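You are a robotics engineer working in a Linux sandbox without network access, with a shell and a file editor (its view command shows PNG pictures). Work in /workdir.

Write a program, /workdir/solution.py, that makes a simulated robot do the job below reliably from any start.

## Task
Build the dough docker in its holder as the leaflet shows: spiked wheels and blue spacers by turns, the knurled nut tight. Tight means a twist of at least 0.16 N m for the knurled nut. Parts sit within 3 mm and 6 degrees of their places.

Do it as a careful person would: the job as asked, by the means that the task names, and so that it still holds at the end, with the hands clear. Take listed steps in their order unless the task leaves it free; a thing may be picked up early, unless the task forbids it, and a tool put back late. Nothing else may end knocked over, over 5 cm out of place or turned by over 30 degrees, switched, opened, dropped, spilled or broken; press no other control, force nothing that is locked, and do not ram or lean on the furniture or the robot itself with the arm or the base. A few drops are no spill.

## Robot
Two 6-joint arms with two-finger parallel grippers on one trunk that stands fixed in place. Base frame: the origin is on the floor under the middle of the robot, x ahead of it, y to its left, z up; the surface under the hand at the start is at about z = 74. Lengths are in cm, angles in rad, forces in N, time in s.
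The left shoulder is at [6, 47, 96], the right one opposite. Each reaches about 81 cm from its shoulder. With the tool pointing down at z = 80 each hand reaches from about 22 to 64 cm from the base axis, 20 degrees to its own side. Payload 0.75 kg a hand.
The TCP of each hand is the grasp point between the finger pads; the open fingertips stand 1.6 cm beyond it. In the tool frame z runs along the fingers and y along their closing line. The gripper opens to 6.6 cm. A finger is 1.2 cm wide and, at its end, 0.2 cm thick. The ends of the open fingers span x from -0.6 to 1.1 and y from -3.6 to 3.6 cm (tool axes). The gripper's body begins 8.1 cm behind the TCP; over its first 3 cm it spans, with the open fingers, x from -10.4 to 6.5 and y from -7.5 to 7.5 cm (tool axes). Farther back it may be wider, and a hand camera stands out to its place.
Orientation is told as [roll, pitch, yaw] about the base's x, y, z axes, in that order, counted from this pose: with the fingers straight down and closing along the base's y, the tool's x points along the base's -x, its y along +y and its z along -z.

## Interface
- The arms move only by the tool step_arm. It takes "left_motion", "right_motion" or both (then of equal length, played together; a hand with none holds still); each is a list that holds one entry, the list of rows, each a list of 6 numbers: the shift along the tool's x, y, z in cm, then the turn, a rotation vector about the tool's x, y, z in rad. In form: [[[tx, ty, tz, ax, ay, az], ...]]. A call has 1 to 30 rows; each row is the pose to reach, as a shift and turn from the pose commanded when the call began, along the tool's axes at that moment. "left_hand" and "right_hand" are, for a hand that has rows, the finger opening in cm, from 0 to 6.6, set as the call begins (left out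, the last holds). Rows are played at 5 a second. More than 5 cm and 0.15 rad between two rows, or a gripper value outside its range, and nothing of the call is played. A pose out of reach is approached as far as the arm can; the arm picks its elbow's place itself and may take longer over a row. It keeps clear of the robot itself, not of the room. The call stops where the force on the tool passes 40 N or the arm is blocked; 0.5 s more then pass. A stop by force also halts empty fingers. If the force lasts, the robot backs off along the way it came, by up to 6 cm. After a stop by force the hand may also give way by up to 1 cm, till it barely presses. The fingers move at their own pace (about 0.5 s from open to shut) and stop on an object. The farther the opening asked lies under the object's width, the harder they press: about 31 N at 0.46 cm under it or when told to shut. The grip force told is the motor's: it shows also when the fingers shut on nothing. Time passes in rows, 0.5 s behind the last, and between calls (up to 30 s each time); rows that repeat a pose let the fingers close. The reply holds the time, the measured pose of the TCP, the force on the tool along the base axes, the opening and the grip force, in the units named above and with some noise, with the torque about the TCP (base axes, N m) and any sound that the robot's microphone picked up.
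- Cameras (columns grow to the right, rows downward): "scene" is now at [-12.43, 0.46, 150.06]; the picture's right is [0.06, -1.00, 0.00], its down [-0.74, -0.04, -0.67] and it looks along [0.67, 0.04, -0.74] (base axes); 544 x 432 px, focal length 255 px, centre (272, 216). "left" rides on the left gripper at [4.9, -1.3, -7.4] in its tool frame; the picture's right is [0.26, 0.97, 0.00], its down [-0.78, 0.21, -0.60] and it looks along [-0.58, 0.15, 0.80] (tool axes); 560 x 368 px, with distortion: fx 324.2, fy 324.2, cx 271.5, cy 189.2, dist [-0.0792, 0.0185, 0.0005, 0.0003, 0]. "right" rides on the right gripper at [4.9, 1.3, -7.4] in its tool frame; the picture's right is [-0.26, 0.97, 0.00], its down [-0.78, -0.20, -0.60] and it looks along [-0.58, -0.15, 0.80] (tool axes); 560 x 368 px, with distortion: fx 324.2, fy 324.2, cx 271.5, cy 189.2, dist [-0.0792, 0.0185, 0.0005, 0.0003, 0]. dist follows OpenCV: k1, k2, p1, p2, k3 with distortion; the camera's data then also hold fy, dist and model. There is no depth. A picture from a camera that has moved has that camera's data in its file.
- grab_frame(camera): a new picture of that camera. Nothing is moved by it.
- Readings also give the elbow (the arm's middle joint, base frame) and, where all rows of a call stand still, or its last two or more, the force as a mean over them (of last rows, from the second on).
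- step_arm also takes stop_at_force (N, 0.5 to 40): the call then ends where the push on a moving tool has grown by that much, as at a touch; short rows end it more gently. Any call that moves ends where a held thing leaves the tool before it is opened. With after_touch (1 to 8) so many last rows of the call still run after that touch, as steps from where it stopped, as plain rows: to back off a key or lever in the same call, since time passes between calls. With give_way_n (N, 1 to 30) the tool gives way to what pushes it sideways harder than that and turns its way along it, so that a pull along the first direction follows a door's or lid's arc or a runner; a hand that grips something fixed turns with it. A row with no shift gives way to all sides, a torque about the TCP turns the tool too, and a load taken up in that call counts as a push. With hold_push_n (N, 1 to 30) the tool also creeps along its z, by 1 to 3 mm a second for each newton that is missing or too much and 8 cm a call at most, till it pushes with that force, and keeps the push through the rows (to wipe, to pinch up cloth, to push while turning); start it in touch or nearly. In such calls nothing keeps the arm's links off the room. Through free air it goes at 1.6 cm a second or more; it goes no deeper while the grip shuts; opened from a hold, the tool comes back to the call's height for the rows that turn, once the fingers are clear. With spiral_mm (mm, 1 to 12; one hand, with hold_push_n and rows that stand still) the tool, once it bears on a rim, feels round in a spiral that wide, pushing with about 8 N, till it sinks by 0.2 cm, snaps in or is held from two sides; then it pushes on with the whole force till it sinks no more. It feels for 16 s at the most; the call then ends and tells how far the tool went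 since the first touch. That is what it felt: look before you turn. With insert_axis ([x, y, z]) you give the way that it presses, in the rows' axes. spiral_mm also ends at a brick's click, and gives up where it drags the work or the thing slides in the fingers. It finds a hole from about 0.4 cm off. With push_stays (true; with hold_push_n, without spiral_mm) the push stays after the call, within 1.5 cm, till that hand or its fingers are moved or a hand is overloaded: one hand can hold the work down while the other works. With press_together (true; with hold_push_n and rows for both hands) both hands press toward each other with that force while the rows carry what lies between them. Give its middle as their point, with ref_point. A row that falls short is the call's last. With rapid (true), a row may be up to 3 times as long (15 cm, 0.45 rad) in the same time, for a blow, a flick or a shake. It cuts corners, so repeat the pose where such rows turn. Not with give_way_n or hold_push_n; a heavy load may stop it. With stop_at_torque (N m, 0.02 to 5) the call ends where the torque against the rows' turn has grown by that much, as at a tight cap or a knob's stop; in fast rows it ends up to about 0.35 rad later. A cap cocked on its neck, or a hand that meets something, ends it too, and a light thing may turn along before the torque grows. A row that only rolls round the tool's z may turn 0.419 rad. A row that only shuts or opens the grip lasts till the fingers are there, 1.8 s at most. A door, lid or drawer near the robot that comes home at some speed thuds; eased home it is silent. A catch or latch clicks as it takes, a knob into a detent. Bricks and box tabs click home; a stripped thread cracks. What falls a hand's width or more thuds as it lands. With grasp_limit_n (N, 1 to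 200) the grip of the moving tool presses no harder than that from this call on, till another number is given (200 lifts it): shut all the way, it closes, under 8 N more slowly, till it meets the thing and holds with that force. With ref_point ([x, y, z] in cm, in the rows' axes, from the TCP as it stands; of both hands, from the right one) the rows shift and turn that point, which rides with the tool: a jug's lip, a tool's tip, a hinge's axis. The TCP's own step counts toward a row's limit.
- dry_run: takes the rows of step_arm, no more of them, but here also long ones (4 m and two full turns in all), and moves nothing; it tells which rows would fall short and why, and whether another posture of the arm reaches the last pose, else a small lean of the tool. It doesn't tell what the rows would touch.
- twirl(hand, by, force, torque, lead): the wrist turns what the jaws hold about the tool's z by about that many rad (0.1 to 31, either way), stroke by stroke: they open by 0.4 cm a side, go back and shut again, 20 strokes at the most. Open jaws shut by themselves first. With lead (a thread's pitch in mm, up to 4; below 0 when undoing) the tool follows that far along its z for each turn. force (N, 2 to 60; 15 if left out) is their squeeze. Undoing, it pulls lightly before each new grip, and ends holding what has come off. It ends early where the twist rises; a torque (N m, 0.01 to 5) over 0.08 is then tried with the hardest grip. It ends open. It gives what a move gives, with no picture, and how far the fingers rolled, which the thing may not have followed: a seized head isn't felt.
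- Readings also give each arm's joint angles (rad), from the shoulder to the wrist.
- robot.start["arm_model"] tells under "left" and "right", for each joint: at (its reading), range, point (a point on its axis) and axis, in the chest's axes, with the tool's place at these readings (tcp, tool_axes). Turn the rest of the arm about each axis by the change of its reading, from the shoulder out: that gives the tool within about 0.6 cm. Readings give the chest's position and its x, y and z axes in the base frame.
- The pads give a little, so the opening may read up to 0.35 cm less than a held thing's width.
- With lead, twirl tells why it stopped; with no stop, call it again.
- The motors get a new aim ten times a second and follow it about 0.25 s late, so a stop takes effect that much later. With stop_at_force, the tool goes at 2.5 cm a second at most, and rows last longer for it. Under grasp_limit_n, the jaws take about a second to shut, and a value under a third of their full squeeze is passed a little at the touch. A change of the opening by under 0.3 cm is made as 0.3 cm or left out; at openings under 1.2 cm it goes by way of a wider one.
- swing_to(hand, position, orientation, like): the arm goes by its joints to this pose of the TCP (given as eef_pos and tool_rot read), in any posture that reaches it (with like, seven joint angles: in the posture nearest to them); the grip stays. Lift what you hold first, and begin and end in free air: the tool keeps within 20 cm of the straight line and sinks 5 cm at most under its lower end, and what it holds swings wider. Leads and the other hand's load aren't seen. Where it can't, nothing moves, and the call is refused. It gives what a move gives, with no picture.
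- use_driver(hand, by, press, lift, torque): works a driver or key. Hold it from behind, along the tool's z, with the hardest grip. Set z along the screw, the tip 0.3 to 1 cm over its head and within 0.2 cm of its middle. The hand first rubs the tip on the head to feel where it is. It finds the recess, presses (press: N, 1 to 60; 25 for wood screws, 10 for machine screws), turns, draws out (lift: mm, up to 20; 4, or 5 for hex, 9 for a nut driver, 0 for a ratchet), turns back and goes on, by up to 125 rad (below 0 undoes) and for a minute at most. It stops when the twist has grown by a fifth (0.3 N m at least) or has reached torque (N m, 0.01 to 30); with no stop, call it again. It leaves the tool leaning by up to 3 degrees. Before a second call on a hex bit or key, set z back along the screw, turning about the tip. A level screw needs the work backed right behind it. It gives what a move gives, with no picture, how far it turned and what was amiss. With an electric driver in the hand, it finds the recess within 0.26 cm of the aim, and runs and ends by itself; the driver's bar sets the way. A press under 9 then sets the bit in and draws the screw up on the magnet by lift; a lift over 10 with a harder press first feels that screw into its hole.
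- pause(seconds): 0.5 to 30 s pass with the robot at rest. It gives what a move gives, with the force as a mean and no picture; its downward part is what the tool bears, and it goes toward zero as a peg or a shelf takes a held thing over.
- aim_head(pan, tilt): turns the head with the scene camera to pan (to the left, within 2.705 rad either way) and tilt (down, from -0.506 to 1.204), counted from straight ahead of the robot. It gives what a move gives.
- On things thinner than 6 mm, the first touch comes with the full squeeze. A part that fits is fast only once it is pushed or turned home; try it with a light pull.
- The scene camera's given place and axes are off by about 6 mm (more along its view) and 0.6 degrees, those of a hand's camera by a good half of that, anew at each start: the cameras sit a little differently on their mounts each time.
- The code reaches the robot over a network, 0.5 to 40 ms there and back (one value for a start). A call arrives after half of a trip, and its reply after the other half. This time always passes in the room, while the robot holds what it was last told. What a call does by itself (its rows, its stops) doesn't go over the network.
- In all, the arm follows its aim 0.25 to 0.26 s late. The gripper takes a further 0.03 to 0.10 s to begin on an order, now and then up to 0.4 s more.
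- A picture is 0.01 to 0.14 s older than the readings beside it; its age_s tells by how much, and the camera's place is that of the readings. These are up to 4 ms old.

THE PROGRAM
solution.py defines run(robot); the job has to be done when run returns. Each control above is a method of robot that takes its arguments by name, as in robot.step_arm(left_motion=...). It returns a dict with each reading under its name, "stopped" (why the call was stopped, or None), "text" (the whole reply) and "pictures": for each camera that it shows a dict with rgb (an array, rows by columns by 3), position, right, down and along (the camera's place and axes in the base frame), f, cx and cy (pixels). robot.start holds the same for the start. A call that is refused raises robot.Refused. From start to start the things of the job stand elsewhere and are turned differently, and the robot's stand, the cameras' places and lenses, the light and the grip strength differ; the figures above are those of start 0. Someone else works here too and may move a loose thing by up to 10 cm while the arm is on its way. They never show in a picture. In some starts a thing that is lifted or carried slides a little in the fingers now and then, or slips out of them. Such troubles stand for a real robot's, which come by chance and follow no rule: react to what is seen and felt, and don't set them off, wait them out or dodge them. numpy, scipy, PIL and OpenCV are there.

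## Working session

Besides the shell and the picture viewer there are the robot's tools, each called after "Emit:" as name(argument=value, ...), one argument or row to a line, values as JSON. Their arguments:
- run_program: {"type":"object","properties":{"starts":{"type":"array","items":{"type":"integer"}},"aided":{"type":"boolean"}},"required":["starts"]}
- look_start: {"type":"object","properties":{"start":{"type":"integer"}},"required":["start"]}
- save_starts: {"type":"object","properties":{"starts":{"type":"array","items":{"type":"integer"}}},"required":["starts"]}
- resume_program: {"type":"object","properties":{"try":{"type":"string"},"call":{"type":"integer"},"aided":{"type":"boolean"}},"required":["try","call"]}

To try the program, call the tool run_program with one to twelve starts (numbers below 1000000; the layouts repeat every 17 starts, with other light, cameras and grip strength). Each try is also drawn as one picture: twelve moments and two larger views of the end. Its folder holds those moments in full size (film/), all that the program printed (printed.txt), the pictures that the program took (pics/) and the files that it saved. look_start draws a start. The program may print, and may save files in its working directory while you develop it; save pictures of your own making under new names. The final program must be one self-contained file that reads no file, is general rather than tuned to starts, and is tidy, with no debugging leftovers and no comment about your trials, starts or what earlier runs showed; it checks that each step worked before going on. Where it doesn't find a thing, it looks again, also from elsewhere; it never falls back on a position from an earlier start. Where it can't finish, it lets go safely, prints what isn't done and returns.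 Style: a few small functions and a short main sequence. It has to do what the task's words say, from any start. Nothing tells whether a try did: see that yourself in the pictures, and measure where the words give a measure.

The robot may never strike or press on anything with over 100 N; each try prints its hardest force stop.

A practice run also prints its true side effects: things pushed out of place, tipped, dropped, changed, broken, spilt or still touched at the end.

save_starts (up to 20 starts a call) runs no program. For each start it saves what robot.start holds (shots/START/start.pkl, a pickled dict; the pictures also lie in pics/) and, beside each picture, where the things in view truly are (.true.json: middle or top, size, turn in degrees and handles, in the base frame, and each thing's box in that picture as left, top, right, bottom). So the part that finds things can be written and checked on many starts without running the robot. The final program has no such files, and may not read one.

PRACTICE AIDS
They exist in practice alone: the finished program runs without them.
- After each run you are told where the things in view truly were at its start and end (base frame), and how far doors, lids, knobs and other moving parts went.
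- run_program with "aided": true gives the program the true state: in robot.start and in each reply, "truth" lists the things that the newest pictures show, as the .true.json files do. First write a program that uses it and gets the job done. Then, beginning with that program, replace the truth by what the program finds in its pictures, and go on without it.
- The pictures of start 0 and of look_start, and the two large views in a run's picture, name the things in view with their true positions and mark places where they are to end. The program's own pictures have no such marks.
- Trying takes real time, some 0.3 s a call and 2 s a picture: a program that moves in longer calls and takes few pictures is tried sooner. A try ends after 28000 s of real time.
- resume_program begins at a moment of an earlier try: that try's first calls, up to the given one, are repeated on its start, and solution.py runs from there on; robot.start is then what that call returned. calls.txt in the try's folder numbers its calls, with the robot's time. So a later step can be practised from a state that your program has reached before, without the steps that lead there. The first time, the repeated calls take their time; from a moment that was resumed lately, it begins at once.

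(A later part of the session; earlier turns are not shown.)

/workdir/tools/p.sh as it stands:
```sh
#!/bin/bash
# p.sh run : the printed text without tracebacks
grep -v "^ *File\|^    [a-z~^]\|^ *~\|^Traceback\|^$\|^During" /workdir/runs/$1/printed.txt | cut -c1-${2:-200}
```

```bash
cd /workdir && tools/p.sh 035_start7 220
```

```text
[6 6s]   locate_holder [43.59 -0.66] -94.4 true ([44.3, -0.9, 79.4], -94.0, 0)
[8 14s]   learn_from_holder True {4: 0.93}
[11 25s]   learn_from_holder True {4: 1.0}
[13 28s]   learn_from_holder True {4: 1.0}
[13 28s]   calibrate left [43.78 -1.19] -93.8 true ([44.3, -0.9, 79.4], -94.0, 0)
[16 40s]   learn_from_holder True {4: 0.99}
[19 50s]   learn_from_holder True {4: 1.0}
[21 54s]   learn_from_holder True {4: 0.93}
[21 54s]   calibrate right [44.27 -0.62] -93.5 true ([44.3, -0.9, 79.4], -94.0, 0)
[42 97s]   search True {'wheel': 5, 'spacer': 4, 'nut': 1, 'frame': 1}
[42 97s] == mark find the things
[42 97s] == mark bring_holder
[45 105s]   measure right lean -0.01 frame [ 36.04 -28.43  73.93] moved 0.0 true ([35.9, -29.6, 75.3], -98.0, 88)
[48 111s]   land -0.04 [-0.23 -0.12 -0.04] [-1.0, -2.1, 1.1]
[49 112s]   shut_on 2.6 2.45 22.0
[51 119s] SETBACK no way to take the frame by its axle @ attempt>set_frame>hand_over>take_top
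[53 123s]   locate_holder [43.59 -0.66] -94.4 true ([44.3, -0.9, 79.4], -94.0, 0)
[55 129s]   learn_from_holder True {4: 0.93}
[55 129s]   calibrate left [44.29 -0.68] -93.4 true ([44.3, -0.9, 79.4], -94.0, 0)
[55 129s]   search True {'spacer': 4, 'nut': 1, 'wheel': 5}
[55 129s] == mark bring_holder
[57 139s] SETBACK no way to take the frame by its axle @ attempt>set_frame>hand_over>take_top
[59 143s]   locate_holder [43.59 -0.65] -94.4 true ([44.3, -0.9, 79.4], -94.0, 0)
[61 149s]   learn_from_holder True {4: 0.94}
[61 149s]   calibrate left [44.3  -0.74] -93.4 true ([44.3, -0.9, 79.4], -94.0, 0)
[64 160s]   land -0.03 [-0.18  0.19 -0.03] [-0.1, -0.1, 0.4]
[66 164s]   put_down [30.  39.5]
[82 205s]   search True {'frame': 1, 'spacer': 4, 'nut': 1, 'wheel': 5}
[82 205s] == mark bring_holder
[84 208s]   measure right lean 0.02 frame [ 38.78 -40.74  74.11] moved 0.0 true ([38.3, -41.7, 75.3], -120.0, 88)
[87 214s]   land -0.09 [-0.23 -0.02 -0.09] [-1.9, -0.2, 1.0]
[88 215s]   shut_on 2.6 2.48 22.2
[94 227s]   find_tip [34.06 -9.21 97.52] off [ 0.3   0.1  -0.17] score 0.96
[98 232s]   land -0.01 [ 0.04 -0.03 -0.01] [-2.4, 4.2, -0.5]
[99 234s]   shut_on 1.0 0.94 22.8
[102 239s]   hand_over 0.63 [ 29.97 -18.1   90.39] ([27.7, -14.9, 89.0], -154.0, 12)
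[102 239s] == mark hand_over
[105 244s]   sight_frame {4: 0.8, 8: 0.86} [-0.32  0.04  4.15 -1.08  0.72 -7.57] lean 0.21 seat [44.72  6.84 91.27] ([43.1, -2.0, 87.2], -102.0, 2) None
[107 246s]   sight_frame {4: 0.72, 8: 0.79} [ 0.06 -0.09  3.44 -0.19 -0.03 -1.58] lean 0.22 seat [44.78  6.82 91.34] ([44.0, -2.5, 86.7], -95.0, 1) None
[109 248s]   sight_frame {4: 0.78, 8: 0.65} [-0.24 -0.01  2.47  0.03  0.32  0.63] lean 0.22 seat [44.71  6.85 91.15] ([44.2, -2.3, 85.4], -93.0, 1) None
[111 250s]   sight_frame {4: 0.79, 8: 0.66} [ 0.12  0.04  2.2   0.04 -0.32  0.49] lean 0.22 seat [44.73  6.8  91.2 ] ([44.3, -2.6, 85.3], -93.0, 0) None
[113 252s]   sight_frame {4: 0.76, 8: 0.71} [ 0.04  0.09  2.05  0.12 -0.03  0.08] lean 0.22 seat [44.72  6.82 91.22] ([44.2, -2.5, 85.1], -94.0, 1) None
[115 254s]   sight_frame {4: 0.83, 8: 0.77} [-0.03 -0.08  1.88 -0.15  0.04 -0.38] lean 0.22 seat [44.71  6.8  91.13] ([44.0, -2.5, 84.8], -94.0, 1) None
[116 256s]     sink 0.95 [ 0.4  -0.2   0.95] [-0.1, -0.6, 6.2] ([44.1, -2.7, 84.7], -96.0, 1)
[117 256s]   sight_frame {4: 0.79, 8: 0.76} [ 0.25  0.46  1.62  0.13 -0.15 -2.63] lean 0.24 seat [44.74  6.82 91.16] ([44.1, -2.7, 84.7], -96.0, 1) None
[119 258s]   sight_frame {4: 0.73, 8: 0.73} [-0.13 -0.1   2.8  -0.63 -0.12 -0.56] lean 0.24 seat [44.72  6.81 91.18] ([44.0, -2.4, 85.8], -94.0, 1) None
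[121 260s]   sight_frame {4: 0.79, 8: 0.68} [ 0.22  0.12  1.71  0.11 -0.71  0.4 ] lean 0.25 seat [44.73  6.8  91.16] ([44.3, -2.6, 84.8], -94.0, 0) None
[123 262s]   sight_frame {4: 0.76, 8: 0.68} [ 0.02  0.09  2.23  0.03 -0.   -0.01] lean 0.25 seat [44.74  6.82 91.18] ([44.2, -2.5, 85.3], -94.0, 1) None
[124 264s]     sink 0.29 [ 0.05 -0.01  0.29] [-0.4, 0.9, -0.5] ([44.1, -2.5, 84.1], -94.0, 1)
[125 266s]     sink 0.41 [ 0.06 -0.02  0.41] [0.7, -1.1, -1.6] ([44.1, -2.5, 83.6], -94.0, 1)
[126 266s]   sight_frame {4: 0.79, 8: 0.79} [-0.01  0.06  0.6  -0.09  0.06 -0.5 ] lean 0.25 seat [44.73  6.81 91.17] ([44.1, -2.5, 83.6], -94.0, 1) None
[129 270s]   sight_frame {4: 0.83, 8: 0.79} [-0.05  0.07 -0.05  0.33  0.41 -0.33] lean 0.24 seat [44.75  6.82 91.26] ([44.1, -2.4, 83.2], -94.0, 0) None
[129 270s] == mark set the frame in the holder
[131 275s]   measure left lean 0.44 wheel [50.54 39.74 73.93] moved 0.8 true ([50.8, 39.4, 74.7], 121.0, 0)
[134 278s]   land 0.06 [-0.21 -0.15  0.06] [-1.8, 1.8, 2.1]
[135 280s]   shut_on 5.6 5.36 22.5
[140 286s]   find_tip [44.73  6.76 91.02] off [-0.02  0.02 -0.18] score 0.91
[143 290s]   bring_over left 0.44 {14: 0.81} [ 0.05 -0.01  1.97] ([44.6, 6.5, 92.5], 60.0, 0) ([44.1, -2.4, 83.2], -94.0, 0)
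[144 292s]     sink 0.01 [0.1  0.02 0.01] [-0.1, -0.9, 0.9] 
[145 293s]     sink 0.16 [0.12 0.05 0.16] [0.0, -0.4, 1.6] 
[146 295s]     sink 0.13 [0.11 0.08 0.13] [0.2, -0.2, 1.1] 
[150 299s]   tops_stack True 0.0 ([44.8, 6.5, 79.3], 59.0, 0)
[150 299s] == mark put on wheel 1
[152 302s]   measure left lean 0.45 spacer [33.81 -4.41 73.89] moved 0.2 true ([33.8, -4.6, 74.5], -170.0, 0)
[155 306s]   land -0.06 [-0.06 -0.08 -0.06] [-1.2, 3.2, 1.8]
[156 308s]   shut_on 2.0 1.85 22.3
[161 314s]   find_tip [44.75  6.81 91.1 ] off [ 0.    0.07 -0.1 ] score 0.88
[164 317s]   bring_over left 0.45 {2: 0.99} [-0.11  0.01  1.82] ([44.8, 6.6, 92.4], -139.0, 0) ([44.1, -2.4, 83.2], -94.0, 0)
[165 319s]     sink 0.05 [-0.06  0.    0.05] [0.2, -0.1, 1.0] 
[166 320s]     sink -0.01 [-0.06  0.03 -0.01] [0.7, -0.1, 1.5] 
[167 322s]     sink 0.1 [ 0.03 -0.04  0.1 ] [0.9, 0.4, 0.8] 
[171 326s]   tops_stack True 0.72 ([44.9, 6.6, 80.5], -139.0, 0)
[171 326s] == mark put on spacer 1
[173 332s]   measure left lean 0.45 wheel [45.33 23.28 73.94] moved 0.6 true ([45.5, 23.0, 74.7], 105.0, 0)
[176 336s]   land 0.04 [ 0.05 -0.12  0.04] [-2.7, 0.9, 1.0]
[177 337s]   shut_on 5.6 5.37 21.8
[182 343s]   find_tip [44.73  6.85 91.04] off [-0.02  0.11 -0.16] score 0.92
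[185 347s]   bring_over left 0.45 {14: 0.83} [-0.07  0.    1.85] ([44.8, 6.5, 92.8], 59.0, 1) ([44.1, -2.4, 83.2], -94.0, 0)
[186 348s]     sink 0.05 [ 0.03 -0.04  0.05] [0.5, -0.9, 0.8] 
[187 349s]     sink 0.07 [ 0.03 -0.01  0.07] [1.2, -1.1, 0.8] 
[188 351s]     sink 0.11 [ 0.09 -0.03  0.11] [0.9, 0.2, 1.5] 
[192 355s]   tops_stack True 0.0 ([44.8, 6.5, 81.7], 60.0, 0)
[192 355s] == mark put on wheel 2
[194 359s]   measure left lean 0.2 spacer [31.18  5.49 73.75] moved 0.0 true ([31.2, 5.4, 74.5], -112.0, 0)
[197 362s]   land 0.1 [ 0.1  -0.13  0.1 ] [0.5, -0.1, 0.0]
[198 364s]   shut_on 2.0 1.89 22.7
[203 369s]   find_tip [44.7   6.84 89.6 ] off [-0.05  0.1  -1.6 ] score 0.89
[206 373s]   bring_over left 0.19 {2: 0.97} [0.19 0.03 1.88] ([44.7, 6.7, 90.5], -143.0, 1) ([44.1, -2.4, 83.2], -94.0, 0)
[207 374s]     sink 0.43 [ 0.03 -0.04  0.43] [0.0, 0.8, 1.0] 
[208 376s]     sink 0.31 [-0.03 -0.03  0.31] [1.5, -1.3, 0.4] 
[209 377s]     sink 0.34 [ 0.02 -0.13  0.34] [-0.2, 0.5, 1.7] 
[213 382s]   tops_stack True 0.62 ([44.8, 6.5, 82.9], -143.0, 0)
[213 382s] == mark put on spacer 2
[215 386s]   measure left lean 0.43 wheel [35.16 24.96 73.97] moved 0.1 true ([35.3, 24.8, 74.7], -51.0, 0)
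[218 390s]   land 0.09 [0.01 0.   0.09] [0.3, -0.6, 1.5]
[219 391s]   shut_on 5.6 5.36 22.5
[224 398s]   find_tip [44.75  6.83 91.06] off [ 0.    0.09 -0.14] score 0.9
[227 402s]   bring_over left 0.46 {14: 0.83} [-0.19  0.    1.89] ([44.7, 6.6, 92.7], -151.0, 1) ([44.1, -2.4, 83.2], -94.0, 0)
[228 403s]     sink 0.2 [-0.05 -0.18  0.2 ] [0.0, -0.6, 0.5] 
[229 404s]     sink 0.18 [ 0.02 -0.16  0.18] [-0.1, -1.1, 1.3] 
[230 406s]     sink 0.17 [ 0.01 -0.1   0.17] [0.3, -0.9, 2.1] 
[234 410s]   tops_stack True 0.0 ([44.8, 6.5, 84.1], -151.0, 0)
[234 410s] == mark put on wheel 3
[236 415s]   measure left lean 0.44 spacer [25.55  7.49 73.99] moved 0.1 true ([25.6, 7.4, 74.5], 49.0, 0)
[239 419s]   land -0.11 [-0.08  0.3  -0.11] [-0.6, 1.3, 0.2]
[240 420s]   shut_on 2.0 1.85 22.0
[245 428s]   find_tip [44.71  6.74 91.12] off [-0.04  0.   -0.08] score 0.86
[248 432s]   bring_over left 0.45 {2: 0.96} [-0.43  0.03  1.79] ([44.8, 6.5, 92.5], -72.0, 0) ([44.1, -2.5, 83.2], -94.0, 0)
[249 433s]     sink -0.04 [-0.02 -0.03 -0.04] [-0.8, 0.4, 1.4] 
[250 434s]     sink 0.01 [-0.04  0.04  0.01] [0.4, -0.9, 1.4] 
[251 436s]     sink 0.1 [-0.03  0.04  0.1 ] [0.9, 0.2, 1.4] 
[255 440s]   tops_stack True 0.72 ([44.8, 6.5, 85.3], -72.0, 0)
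[255 440s] == mark put on spacer 3
[257 446s]   measure left lean 0.42 wheel [29.77 39.86 73.98] moved 0.1 true ([30.1, 39.7, 74.7], 137.0, 0)
[260 449s]   land -0.02 [-0.03  0.04 -0.02] [0.0, -0.7, 1.8]
[261 451s]   shut_on 5.6 5.36 22.2
[266 458s]   find_tip [44.73  6.76 91.06] off [-0.02  0.02 -0.14] score 0.92
[269 462s]   bring_over left 0.47 {14: 0.81} [-0.15  0.    1.84] ([45.0, 6.3, 92.8], -1.0, 1) ([44.1, -2.4, 83.2], -94.0, 0)
[270 464s]     sink -0.07 [ 0.09  0.05 -0.07] [-0.1, 0.1, 0.3] 
[271 465s]     sink 0.17 [ 0.08 -0.    0.17] [0.4, 0.3, 1.4] 
[272 467s]     sink 0.3 [ 0.1  -0.01  0.3 ] [0.2, -0.6, 0.4] 
[276 471s]   tops_stack True 0.0 ([44.8, 6.5, 86.5], 0.0, 0)
[276 471s] == mark put on wheel 4
[279 481s]   measure left lean 0.45 spacer [24.45 -1.24 73.62] moved 0.1 true ([24.6, -1.4, 74.5], 175.0, 0)
[283 486s]   land 0.2 [ 0.15 -0.03  0.2 ] [-2.1, 7.4, 9.4]
[284 488s]   shut_on 2.0 1.87 22.1
[289 494s]   find_tip [44.75  6.74 91.08] off [ 0.    0.   -0.12] score 0.92
[292 498s]   bring_over left 0.46 {2: 0.86} [-0.12  0.    1.78] ([44.9, 6.5, 92.3], -131.0, 0) ([44.1, -2.4, 83.2], -94.0, 0)
[293 499s]     sink 0.21 [ 0.08 -0.04  0.21] [0.2, 0.6, 1.1] 
[294 500s]     sink 0.26 [0.07 0.01 0.26] [-0.5, 0.3, 1.0] 
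[295 502s]     sink 0.22 [0.03 0.02 0.22] [0.3, 0.8, 0.6] 
[299 506s]   tops_stack True 0.78 ([44.8, 6.5, 87.6], -131.0, 0)
[299 506s] == mark put on spacer 4
[301 510s]   measure left lean 0.45 wheel [55.19  9.71 73.89] moved 0.0 true ([55.3, 9.4, 74.7], -102.0, 0)
[304 513s]   land -0.02 [ 0.02  0.1  -0.02] [-4.3, 2.5, 0.5]
[305 515s]   shut_on 5.6 5.37 22.2
[310 520s]   find_tip [44.7   6.74 91.04] off [-0.05  0.   -0.16] score 0.89
[313 525s]   bring_over left 0.46 {14: 0.8} [-0.01  0.01  1.87] ([44.7, 6.3, 92.7], -90.0, 1) ([44.1, -2.4, 83.2], -94.0, 0)
[314 526s]     sink 0.02 [-0.01 -0.06  0.02] [-0.1, -0.4, 1.8] 
[315 528s]     sink 0.07 [-0.09  0.02  0.07] [-0.6, -0.2, 0.7] 
[316 528s]     sink -0.13 [-0.12  0.06 -0.13] [-2.3, 1.6, 0.7] 
[320 533s]   tops_stack True 0.0 ([44.7, 6.5, 88.8], -90.0, 0)
[320 533s] == mark put on wheel 5
[322 536s]   measure left lean -0.01 nut [30.32  0.95 74.15] moved 0.1 true ([30.3, 0.8, 74.7], 18.0, 0)
[325 539s]   land 0.12 [ 0.01 -0.1   0.12] [-0.5, 1.6, 0.4]
[326 541s]   shut_on 2.7 2.57 21.8
[331 546s]   find_tip [44.75  6.74 91.08] off [ 0.    0.   -0.12] score 0.68
[334 550s]   bring_over left -0.01 {2: 0.85} [ 0.27 -0.05  1.84] ([44.7, 6.6, 91.9], 20.0, 0) ([44.1, -2.4, 83.2], -94.0, 0)
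[337 572s] == mark put on the nut
[339 573s]   sight_nut {2: 0.85} [44.76  6.75 90.66] ([44.8, 6.5, 91.3], 14.0, 0) ([44.2, -2.4, 83.2], -94.0, 0)
[341 576s]   roll True -0.03 [44.71  6.76 93.11] [-2.3, 2.7, -0.4]
[342 576s]   sight_nut {2: 0.88} [44.74  6.76 90.56] ([44.8, 6.5, 91.3], 14.0, 0) ([44.2, -2.4, 83.2], -94.0, 0)
[344 578s]   shut_on 2.7 2.53 21.7
[345 582s]   roll True 0.07 [44.87  6.7  92.4 ] [-3.4, 2.8, 4.7]
[347 587s]   roll True -0.06 [44.71  6.79 91.26] [2.8, -2.1, 0.4]
[348 587s]   sight_nut {2: 0.89} [44.75  6.75 90.37] ([44.8, 6.5, 91.1], 48.0, 0) ([44.2, -2.4, 83.2], -94.0, 0)
[352 591s]   shut_on 2.7 2.55 22.3
[353 595s]   roll True 0.05 [44.69  6.76 91.97] [0.1, -0.7, -0.8]
[355 600s]   roll True -0.08 [44.78  6.74 92.34] [1.0, -1.7, -1.0]
[356 600s]   sight_nut {2: 0.94} [44.81  6.78 90.3 ] ([44.8, 6.6, 91.0], 80.0, 0) ([44.1, -2.4, 83.2], -94.0, 0)
[357 602s]   shut_on 2.7 2.57 22.2
[358 605s]   roll True 0.06 [44.73  6.76 92.42] [-1.3, 0.8, 0.3]
[360 610s]   roll True -0.04 [44.68  6.77 92.38] [-0.9, 1.2, -0.8]
[361 610s]   sight_nut {2: 0.9} [44.75  6.74 90.2 ] ([44.8, 6.5, 90.9], 112.0, 0) ([44.1, -2.4, 83.2], -94.0, 0)
[362 612s]   shut_on 2.7 2.58 21.7
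[363 616s]   roll True 0.1 [44.69  6.7  92.48] [-0.7, 0.4, -0.4]
[365 621s]   roll True -0.04 [44.72  6.62 92.2 ] [2.2, -2.9, 0.1]
[366 621s]   sight_nut {2: 0.87} [44.74  6.75 90.04] ([44.8, 6.5, 90.8], 146.0, 0) ([44.1, -2.4, 83.2], -94.0, 0)
[367 622s]   shut_on 2.7 2.6 22.3
[368 626s]   roll True 0.09 [44.61  6.75 92.25] [-4.2, 3.3, -3.9]
[370 631s]   roll True 0.0 [44.79  6.63 92.6 ] [2.2, -2.6, 0.4]
[371 631s]   sight_nut {2: 0.85} [44.74  6.83 89.96] ([44.8, 6.6, 90.7], 180.0, 0) ([44.1, -2.3, 83.2], -94.0, 0)
[375 635s]   shut_on 2.7 2.6 21.9
[376 639s]   roll True 0.06 [44.67  6.88 91.91] [-2.2, 0.4, 0.4]
[378 644s]   roll True -0.01 [44.71  6.9  91.96] [-1.6, 1.0, -0.4]
[379 644s]   sight_nut {2: 0.87} [44.73  6.73 89.85] ([44.8, 6.5, 90.6], -147.0, 0) ([44.1, -2.4, 83.2], -94.0, 0)
[380 646s]   shut_on 2.7 2.58 21.9
[381 648s]   !! step_arm stopped in row 12 (left hand): the torque grew by the amount asked; the commanded pose is now the measured one []
[381 648s]   roll False -0.25 [45.2   7.52 91.94] [-1.9, 2.9, 2.2]
[383 652s]   roll True -0.02 [45.06  7.03 91.93] [0.1, -0.2, -0.1]
[384 652s]   sight_nut {2: 0.86} [45.29  6.66 89.75] ([45.3, 6.4, 90.5], 31.0, 2) ([44.3, -2.5, 83.2], -95.0, 2)
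[388 657s]   shut_on 2.7 2.53 22.1
[391 660s]   twist_home True 0.065 [-0.04, 0.05, 0.27, 0.29, 0.32]
[393 663s] == mark tighten the nut
[394 666s] end; real 1669 cpu 67
```

```bash
cd /workdir && tools/p.sh 035_start1 170 | grep -v "sink\|land\|shut_on" | sed -n 1,200p
```

```text
[6 6s]   locate_holder [39.99 -4.82] 100.3 true ([38.9, -4.6, 79.4], 100.0, 0)
[8 14s]   learn_from_holder True {4: 0.93}
[11 24s]   learn_from_holder True {4: 0.88}
[13 28s]   learn_from_holder True {4: 0.91}
[13 28s]   calibrate left [38.91 -3.77] 99.8 true ([38.9, -4.6, 79.4], 100.0, 0)
[16 38s]   learn_from_holder True {4: 1.0}
[19 48s]   learn_from_holder True {4: 1.0}
[21 52s]   learn_from_holder False {4: 0.9}
[23 58s]   learn_from_holder True {4: 0.88}
[23 58s]   calibrate right [39.05 -4.17] 100.7 true ([38.9, -4.6, 79.4], 100.0, 0)
[26 64s]   search True {'wheel': 5, 'spacer': 4, 'frame': 1, 'nut': 1}
[26 64s] == mark find the things
[26 64s]   plan_pull [-4. 14.  0.] [('wheel', array([34.69, 15.98]))]
[28 72s]   measure left lean 0.01 wheel [34.78 16.09 74.1 ] moved 0.1 true ([35.1, 15.6, 74.7], 93.0, 0)
[38 89s]   put_down [35.91 30.9 ]
[38 89s]   plan_pull [-4. 14.  0.] []
[38 89s] pull [-2.  7.  0.] [39.05 -4.17] 100.7 true ([38.9, -4.6, 79.4], 100.0, 0)
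[52 118s]   learn_from_holder True {4: 0.94}
[52 118s]   calibrate right [36.73  2.46] 101.1 true ([37.2, 2.0, 79.4], 101.0, 0)
[52 118s]   pull [36.73  2.46] 101.1 true ([37.2, 2.0, 79.4], 101.0, 0)
[52 118s]   plan_pull [-4.  6.  0.] []
[52 118s] pull [-4.  6.  0.] [36.73  2.46] 101.1 true ([37.2, 2.0, 79.4], 101.0, 0)
[66 152s]   learn_from_holder False {4: 1.0}
[69 161s]   learn_from_holder True {4: 0.88}
[69 161s]   calibrate right [33.71  8.2 ] 98.0 true ([34.0, 7.8, 79.4], 99.0, 0)
[69 161s]   pull [33.71  8.2 ] 98.0 true ([34.0, 7.8, 79.4], 99.0, 0)
[69 161s] == mark bring_holder
[71 166s]   measure right lean 0.23 frame [ 34.71 -34.95  74.24] moved 0.0 true ([34.9, -36.1, 75.3], -81.0, 88)
[77 181s] SETBACK no way to take the frame by its axle @ attempt>set_frame>hand_over>take_top
[80 189s]   locate_holder [35.12  7.95] 97.5 true ([34.0, 7.8, 79.4], 99.0, 0)
[82 194s]   learn_from_holder True {4: 0.88}
[82 194s]   calibrate left [33.51  8.37] 98.6 true ([34.0, 7.8, 79.4], 99.0, 0)
[82 194s]   search True {'wheel': 5, 'spacer': 4, 'nut': 1}
[82 194s] == mark bring_holder
[84 203s] SETBACK no way to take the frame by its axle @ attempt>set_frame>hand_over>take_top
[86 207s]   locate_holder [35.12  7.95] 97.5 true ([34.0, 7.8, 79.4], 99.0, 0)
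[88 210s]   learn_from_holder True {4: 0.94}
[88 210s]   calibrate left [33.54  7.94] 98.4 true ([34.0, 7.8, 79.4], 99.0, 0)
[94 223s]   put_down [22.15 24.45]
[108 251s]   search True {'frame': 1, 'spacer': 4, 'nut': 1, 'wheel': 5}
[108 251s] == mark bring_holder
[110 255s]   measure right lean 0.01 frame [ 38.97 -38.24  74.39] moved 1.8 true ([38.2, -38.0, 75.3], 150.0, 88)
[121 277s]   find_tip [ 33.79   9.61 101.97] off [-0.14  0.46 -0.27] score 0.7
[129 288s]   hand_over 0.21 [27.36 15.83 93.8 ] ([27.9, 15.4, 93.4], 136.0, 2)
[129 288s] == mark hand_over
[133 298s]   sight_frame {4: 0.83, 8: 0.7} [-0.39  0.23  4.7  -0.85  0.99  0.01] lean 0.21 seat [34.81  0.68 90.97] ([33.5, 9.0, 87.3], 99.0, 1) None
[135 300s]   sight_frame {4: 0.93, 8: 0.77} [-0.13 -0.21  2.14 -0.05  0.09  0.15] lean 0.21 seat [34.85  0.67 90.92] ([34.0, 9.2, 84.8], 99.0, 0) None
[137 302s]   sight_frame {4: 0.8, 8: 0.69} [ -0.02   0.06   1.35  -0.06   0.1  -17.91] lean 0.22 seat [34.86  0.69 90.92] ([33.8, 9.3, 84.0], 99.0, 1) None
[139 304s]   sight_frame {4: 0.91, 8: 0.77} [ 0.11 -0.42  3.58 -1.97 -0.39 13.39] lean 0.25 seat [34.83  0.73 90.8 ] ([31.9, 8.8, 86.1], 112.0, 2) None
[141 306s]   sight_frame {4: 0.87, 8: 0.7} [ 0.09  0.1   3.53  0.22 -0.4  -0.05] lean 0.25 seat [34.84  0.71 90.96] ([33.8, 9.4, 86.4], 99.0, 0) None
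[143 308s]   sight_frame {4: 0.93, 8: 0.7} [-0.26 -0.08  2.19 -0.13  0.16  0.03] lean 0.25 seat [34.87  0.68 90.9 ] ([33.9, 9.1, 84.8], 99.0, 1) None
[145 309s]   sight_frame {4: 0.89, 8: 0.67} [ 0.01  0.03  1.59  0.06  0.14 -0.34] lean 0.25 seat [34.86  0.7  90.96] ([33.8, 9.4, 84.3], 98.0, 1) None
[147 311s]   sight_frame {4: 0.89, 8: 0.67} [ 0.   -0.08  2.25 -0.23  0.29 -0.05] lean 0.25 seat [34.87  0.7  90.93] ([33.9, 9.4, 84.9], 99.0, 1) None
[150 313s]   sight_frame {4: 0.85, 8: 0.69} [ -0.01  -0.03   0.75   0.03   0.22 -16.94] lean 0.25 seat [34.84  0.67 90.86] ([33.8, 9.4, 83.3], 99.0, 1) None
[153 317s]   sight_frame {4: 0.82, 8: 0.76} [-0.02 -0.01  0.16 -0.41 -0.3  -0.22] lean 0.25 seat [34.87  0.72 90.96] ([33.8, 9.3, 83.2], 99.0, 0) None
[153 317s] == mark set the frame in the holder
[155 321s]   measure left lean 0.45 wheel [43.53 35.33 73.99] moved 1.8 true ([44.0, 35.1, 74.7], 46.0, 0)
[164 332s]   find_tip [34.76  0.68 91.23] off [0.12 0.16 0.03] score 0.7
[167 335s]   bring_over left 0.46 {14: 0.85} [0.01 0.   1.93] ([35.2, 0.3, 92.7], 105.0, 1) ([33.8, 9.3, 83.2], 99.0, 0)
[174 344s]   tops_stack True 0.0 ([35.1, 0.4, 79.3], 105.0, 0)
[174 344s] == mark put on wheel 1
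[176 352s]   measure left lean 0.44 spacer [ 26.66 -14.01  73.72] moved 0.1 true ([27.0, -14.2, 74.5], -119.0, 0)
[186 364s]   find_tip [34.8   0.64 91.32] off [0.16 0.12 0.12] score 0.75
[189 368s]   bring_over left 0.46 {2: 0.84} [-0.28  0.03  1.79] ([35.3, 0.4, 92.5], -119.0, 0) ([33.8, 9.2, 83.2], 99.0, 0)
[196 377s]   tops_stack True 0.41 ([35.2, 0.3, 80.5], -119.0, 0)
[196 377s] == mark put on spacer 1
[198 380s]   measure left lean 0.46 wheel [44.48 17.71 74.05] moved 0.1 true ([44.9, 17.5, 74.7], 101.0, 0)
[207 389s]   find_tip [34.82  0.64 91.38] off [0.18 0.12 0.18] score 0.68
[210 394s]   bring_over left 0.46 {14: 0.77} [-0.2  -0.    1.72] ([35.4, 0.2, 93.0], 105.0, 2) ([33.8, 9.2, 83.2], 99.0, 0)
[217 403s]   tops_stack True 0.0 ([35.1, 0.3, 81.7], 105.0, 0)
[217 403s] == mark put on wheel 2
[220 413s]   measure right lean -0.32 spacer [28.25 -6.23 74.02] moved 0.5 true ([28.2, -6.2, 74.5], -13.0, 0)
[230 426s]   find_tip [34.89  0.4  91.57] off [ 0.24 -0.12  0.37] score 0.63
[233 430s]   bring_over right 0.0 {2: 0.96} [ 0.34 -0.02  1.81] ([34.8, 0.5, 92.3], 29.0, 1) ([33.8, 9.2, 83.2], 99.0, 0)
[240 438s]   tops_stack False 0.12 ([35.1, 0.3, 82.9], 29.0, 0)
[358 659s]   search False {'spacer': 2, 'nut': 1, 'wheel': 3}
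[358 659s] == mark put on spacer 2
[361 664s]   measure left lean 0.44 wheel [36.16 30.57 74.04] moved 0.0 true ([36.5, 30.4, 74.7], 121.0, 0)
[370 676s]   find_tip [34.8   0.66 91.32] off [0.16 0.14 0.12] score 0.72
[373 680s]   bring_over left 0.45 {14: 0.8} [-0.01 -0.01  1.93] ([35.1, 0.3, 92.7], -1.0, 0) ([33.8, 9.2, 83.2], 99.0, 0)
[380 688s]   tops_stack True 0.0 ([35.2, 0.4, 84.1], 0.0, 0)
[380 688s] == mark put on wheel 3
[383 700s]   measure right lean -0.31 spacer [27.63  5.28 74.23] moved 0.0 true ([27.7, 5.2, 74.5], -3.0, 0)
[392 710s]   find_tip [34.89  0.38 91.54] off [ 0.25 -0.14  0.34] score 0.67
[395 714s]   bring_over right -0.3 {2: 0.98} [ 0.27 -0.03  1.98] ([34.8, 0.2, 92.4], 24.0, 0) ([33.8, 9.2, 83.2], 99.0, 0)
[397 716s] SETBACK the spacer did not slide onto the axle @ attempt>thread_part
[399 720s]   locate_holder [35.    8.03] 97.2 true ([34.0, 7.8, 79.4], 99.0, 0)
[401 725s]   learn_from_holder True {13: 1.0}
[401 725s]   calibrate left [33.55  8.02] 98.9 true ([34.0, 7.8, 79.4], 99.0, 0)
[401 725s]   search True {'wheel': 2, 'spacer': 1, 'nut': 1}
[406 735s]   find_tip [34.91  0.41 91.52] off [ 0.2  -0.2   0.32] score 0.74
[409 739s]   bring_over right -0.31 {2: 0.98} [ 0.27 -0.03  1.99] ([34.9, 0.1, 92.6], 40.0, 1) ([33.8, 9.2, 83.2], 99.0, 0)
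[416 747s]   tops_stack False 0.0 ([35.1, 0.3, 85.3], 41.0, 0)
[547 985s]   search False {'wheel': 2, 'spacer': 1, 'nut': 1}
[547 985s] == mark put on spacer 3
[549 988s]   measure left lean 0.66 wheel [22.23 23.75 74.01] moved 0.1 true ([22.5, 23.7, 74.7], 83.0, 0)
[558 1000s]   find_tip [34.78  0.54 91.27] off [ 0.07 -0.07  0.07] score 0.41
[558 1000s] SETBACK the axle's tip is not where it should be @ attempt>thread_part>bring_over>sight_tip
[560 1004s]   locate_holder [35.01  8.05] 97.2 true ([34.0, 7.8, 79.4], 99.0, 0)
[562 1010s]   learn_from_holder True {13: 0.9}
[562 1010s]   calibrate right [33.97  8.27] 99.1 true ([34.0, 7.8, 79.4], 99.0, 0)
[562 1010s]   search True {'wheel': 1, 'spacer': 1, 'nut': 2}
[567 1023s]   find_tip [34.84  0.54 91.35] off [-0.31 -0.32  0.15] score 0.7
[570 1028s]   bring_over left 0.65 {14: 0.79} [-0.27 -0.03  1.7 ] ([35.1, 0.2, 92.9], -151.0, 1) ([33.8, 9.2, 83.2], 99.0, 0)
[577 1036s]   tops_stack True 0.0 ([35.2, 0.4, 86.5], -151.0, 0)
[577 1036s] == mark put on wheel 4
[580 1046s]   measure right lean 0.64 spacer [18.69 -2.22 74.15] moved 0.0 true ([18.9, -2.4, 74.5], 178.0, 0)
[590 1058s]   find_tip [34.9   0.38 91.71] off [-0.25 -0.48  0.51] score 0.81
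[593 1062s]   bring_over right 0.66 {2: 0.97} [-0.   -0.03  1.93] ([35.2, 0.5, 92.5], 120.0, 0) ([33.8, 9.2, 83.2], 99.0, 0)
[600 1070s]   tops_stack True 0.53 ([35.2, 0.5, 87.6], 120.0, 0)
[600 1070s] == mark put on spacer 4
[603 1079s]   measure left lean 0.02 wheel [22.07 12.54 74.03] moved 0.2 true ([22.4, 12.5, 74.7], -29.0, 0)
[605 1081s]   !! step_arm None ["left hand out of reach, approached as far as the arm can: row 1 (row 1: the arm would meet the robot's body; short by 1.1 cm and 0.017 ra
[606 1081s]   !! step_arm None ["left hand out of reach, approached as far as the arm can: row 1 (row 1: the arm would meet the robot's body; short by 1.2 cm and 0.017 ra
[607 1082s]   !! step_arm None ["left hand out of reach, approached as far as the arm can: row 1 (row 1: the arm would meet the robot's body; short by 1.0 cm and 0.017 ra
<run_path>.Unfinished: the fingers did not get hold
    DEV['bench']=b; experiment(b)
                                            ^^^^^^^^^^^^^^^^^^^^^^^^^^^^^^^^^^^
KeyError: 'too many setbacks'
[610 1087s] end; real 2080 cpu 99
```

```bash
cd /workdir && tools/p.sh 035_start11 170 | grep -v "sink\|land\|shut_on\|sight_frame" | sed -n 1,200p
```

```text
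[6 6s]   locate_holder [51.39 -2.13] 111.8 true ([51.3, -1.0, 79.4], 112.0, 0)
[8 14s]   learn_from_holder True {4: 0.84}
[11 26s]   learn_from_holder True {4: 1.0}
[13 28s]   learn_from_holder True {4: 1.0}
[13 28s]   calibrate left [50.94 -1.9 ] 110.3 true ([51.3, -1.0, 79.4], 112.0, 0)
[16 41s]   learn_from_holder True {4: 0.98}
[19 52s]   learn_from_holder True {4: 1.0}
[21 55s]   learn_from_holder True {4: 0.9}
[21 55s]   calibrate right [51.49 -1.46] 111.2 true ([51.3, -1.0, 79.4], 112.0, 0)
[21 55s]   search True {'wheel': 5, 'spacer': 4, 'nut': 1, 'frame': 1}
[21 55s] == mark find the things
[21 55s]   plan_pull [-8. 20.  0.] []
[21 55s] pull [-2.67  6.67  0.  ] [51.49 -1.46] 111.2 true ([51.3, -1.0, 79.4], 112.0, 0)
[30 77s]   !! step_arm stopped in row 12 (right hand): the held thing left the tool; the commanded pose is now the measured one []
[35 83s]   learn_from_holder True {4: 0.97}
[35 83s]   calibrate right [49.74  3.13] 114.4 true ([49.6, 3.5, 79.4], 115.0, 0)
[35 83s]   pull [49.74  3.13] 114.4 true ([49.6, 3.5, 79.4], 115.0, 0)
[35 83s]   plan_pull [-10.  12.   0.] [('wheel', array([32.69, 20.11]))]
[38 98s]   measure left lean 0.01 wheel [32.21 19.67 73.94] moved 0.7 true ([32.3, 20.2, 74.7], 69.0, 0)
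[47 113s]   put_down [48.14 33.75]
[47 113s]   plan_pull [-10.  12.   0.] []
[47 113s] pull [-5.  6.  0.] [49.74  3.13] 114.4 true ([49.6, 3.5, 79.4], 115.0, 0)
[63 148s]   learn_from_holder False {4: 0.86}
[65 151s]   learn_from_holder True {4: 0.93}
[65 151s]   calibrate right [43.15 11.11] 114.0 true ([42.9, 11.4, 79.4], 115.0, 0)
[65 151s]   pull [43.15 11.11] 114.0 true ([42.9, 11.4, 79.4], 115.0, 0)
[65 151s]   plan_pull [-2.  4.  0.] []
[65 151s] pull [-2.  4.  0.] [43.15 11.11] 114.0 true ([42.9, 11.4, 79.4], 115.0, 0)
[80 187s]   learn_from_holder True {4: 1.0}
[80 187s]   calibrate left [41.06 16.25] 112.5 true ([41.3, 16.4, 79.4], 113.0, 0)
[80 187s]   pull [41.06 16.25] 112.5 true ([41.3, 16.4, 79.4], 113.0, 0)
[80 187s] == mark bring_holder
[83 194s]   measure right lean 0.01 frame [ 38.29 -27.69  73.85] moved 0.0 true ([38.2, -28.3, 75.3], -105.0, 88)
[90 208s] SETBACK no way to take the frame by its axle @ attempt>set_frame>hand_over>take_top
[92 212s]   locate_holder [41.57 15.26] 112.8 true ([41.3, 16.4, 79.4], 113.0, 0)
[94 217s]   learn_from_holder True {4: 0.98}
[94 217s]   calibrate left [41.12 16.14] 112.4 true ([41.3, 16.4, 79.4], 113.0, 0)
[94 217s]   search True {'wheel': 5, 'spacer': 4, 'nut': 1}
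[94 217s] == mark bring_holder
[96 226s] SETBACK no way to take the frame by its axle @ attempt>set_frame>hand_over>take_top
[98 230s]   locate_holder [41.56 15.25] 112.8 true ([41.3, 16.4, 79.4], 113.0, 0)
[100 236s]   learn_from_holder True {4: 1.0}
[100 236s]   calibrate left [41.28 16.16] 112.5 true ([41.3, 16.4, 79.4], 113.0, 0)
[105 249s]   put_down [48.14 33.75]
[173 397s]   search True {'frame': 1, 'nut': 1, 'wheel': 5, 'spacer': 4}
[173 397s] == mark bring_holder
[175 400s]   measure right lean -0.01 frame [ 42.07 -40.59  73.77] moved 0.0 true ([41.8, -41.0, 75.3], -118.0, 88)
[185 419s]   find_tip [33.13 -9.42 98.23] off [-0.22 -0.03  0.49] score 0.9
[193 431s]   hand_over 0.63 [ 29.17 -18.43  91.16] ([27.1, -14.9, 89.8], -151.0, 12)
[193 431s] == mark hand_over
[195 435s]   !! step_arm None ['left hand out of reach, approached as far as the arm can: row 5 (row 5: the arm is stretched; short by 0.5 cm and 0.052 rad)']
[200 448s]   locate_holder [44.69  9.82] 111.3 true ([44.5, 10.9, 79.4], 112.0, 0)
[202 452s]   learn_from_holder True {4: 0.94}
[202 452s]   calibrate right [44.83 10.48] 110.9 true ([44.5, 10.9, 79.4], 112.0, 0)
[202 452s]   search True {'wheel': 5, 'spacer': 4, 'nut': 1}
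[202 452s]   plan_pull [-4.  4.  0.] []
[202 452s] pull [-4.  4.  0.] [44.83 10.48] 110.9 true ([44.5, 10.9, 79.4], 112.0, 0)
[216 484s]   learn_from_holder True {4: 0.87}
[216 484s]   calibrate right [42.06 14.09] 108.5 true ([41.6, 14.6, 79.4], 109.0, 0)
[216 484s]   pull [42.06 14.09] 108.5 true ([41.6, 14.6, 79.4], 109.0, 0)
[216 484s] == mark bring_holder
[299 574s] SETBACK the frame's foot did not go into the socket @ attempt>set_frame>insert
[301 577s]   locate_holder [41.83 13.47] 108.3 true ([41.6, 14.6, 79.4], 109.0, 0)
[303 581s]   learn_from_holder True {4: 1.0}
[303 581s]   calibrate right [42.01 14.01] 108.1 true ([41.6, 14.6, 79.4], 109.0, 0)
[303 581s]   search True {'wheel': 5, 'spacer': 4, 'nut': 1}
[303 581s] == mark bring_holder
[370 657s] SETBACK the frame does not sit in the holder @ attempt>set_frame
<run_path>.Unfinished: the frame does not sit in the holder
    DEV['bench']=b; experiment(b)
                                            ^^^^^^^^^^^^^^^^^^^^^^^^^^^^^^^^^^^
KeyError: 'too many setbacks'
[370 657s] end; real 1420 cpu 172
```

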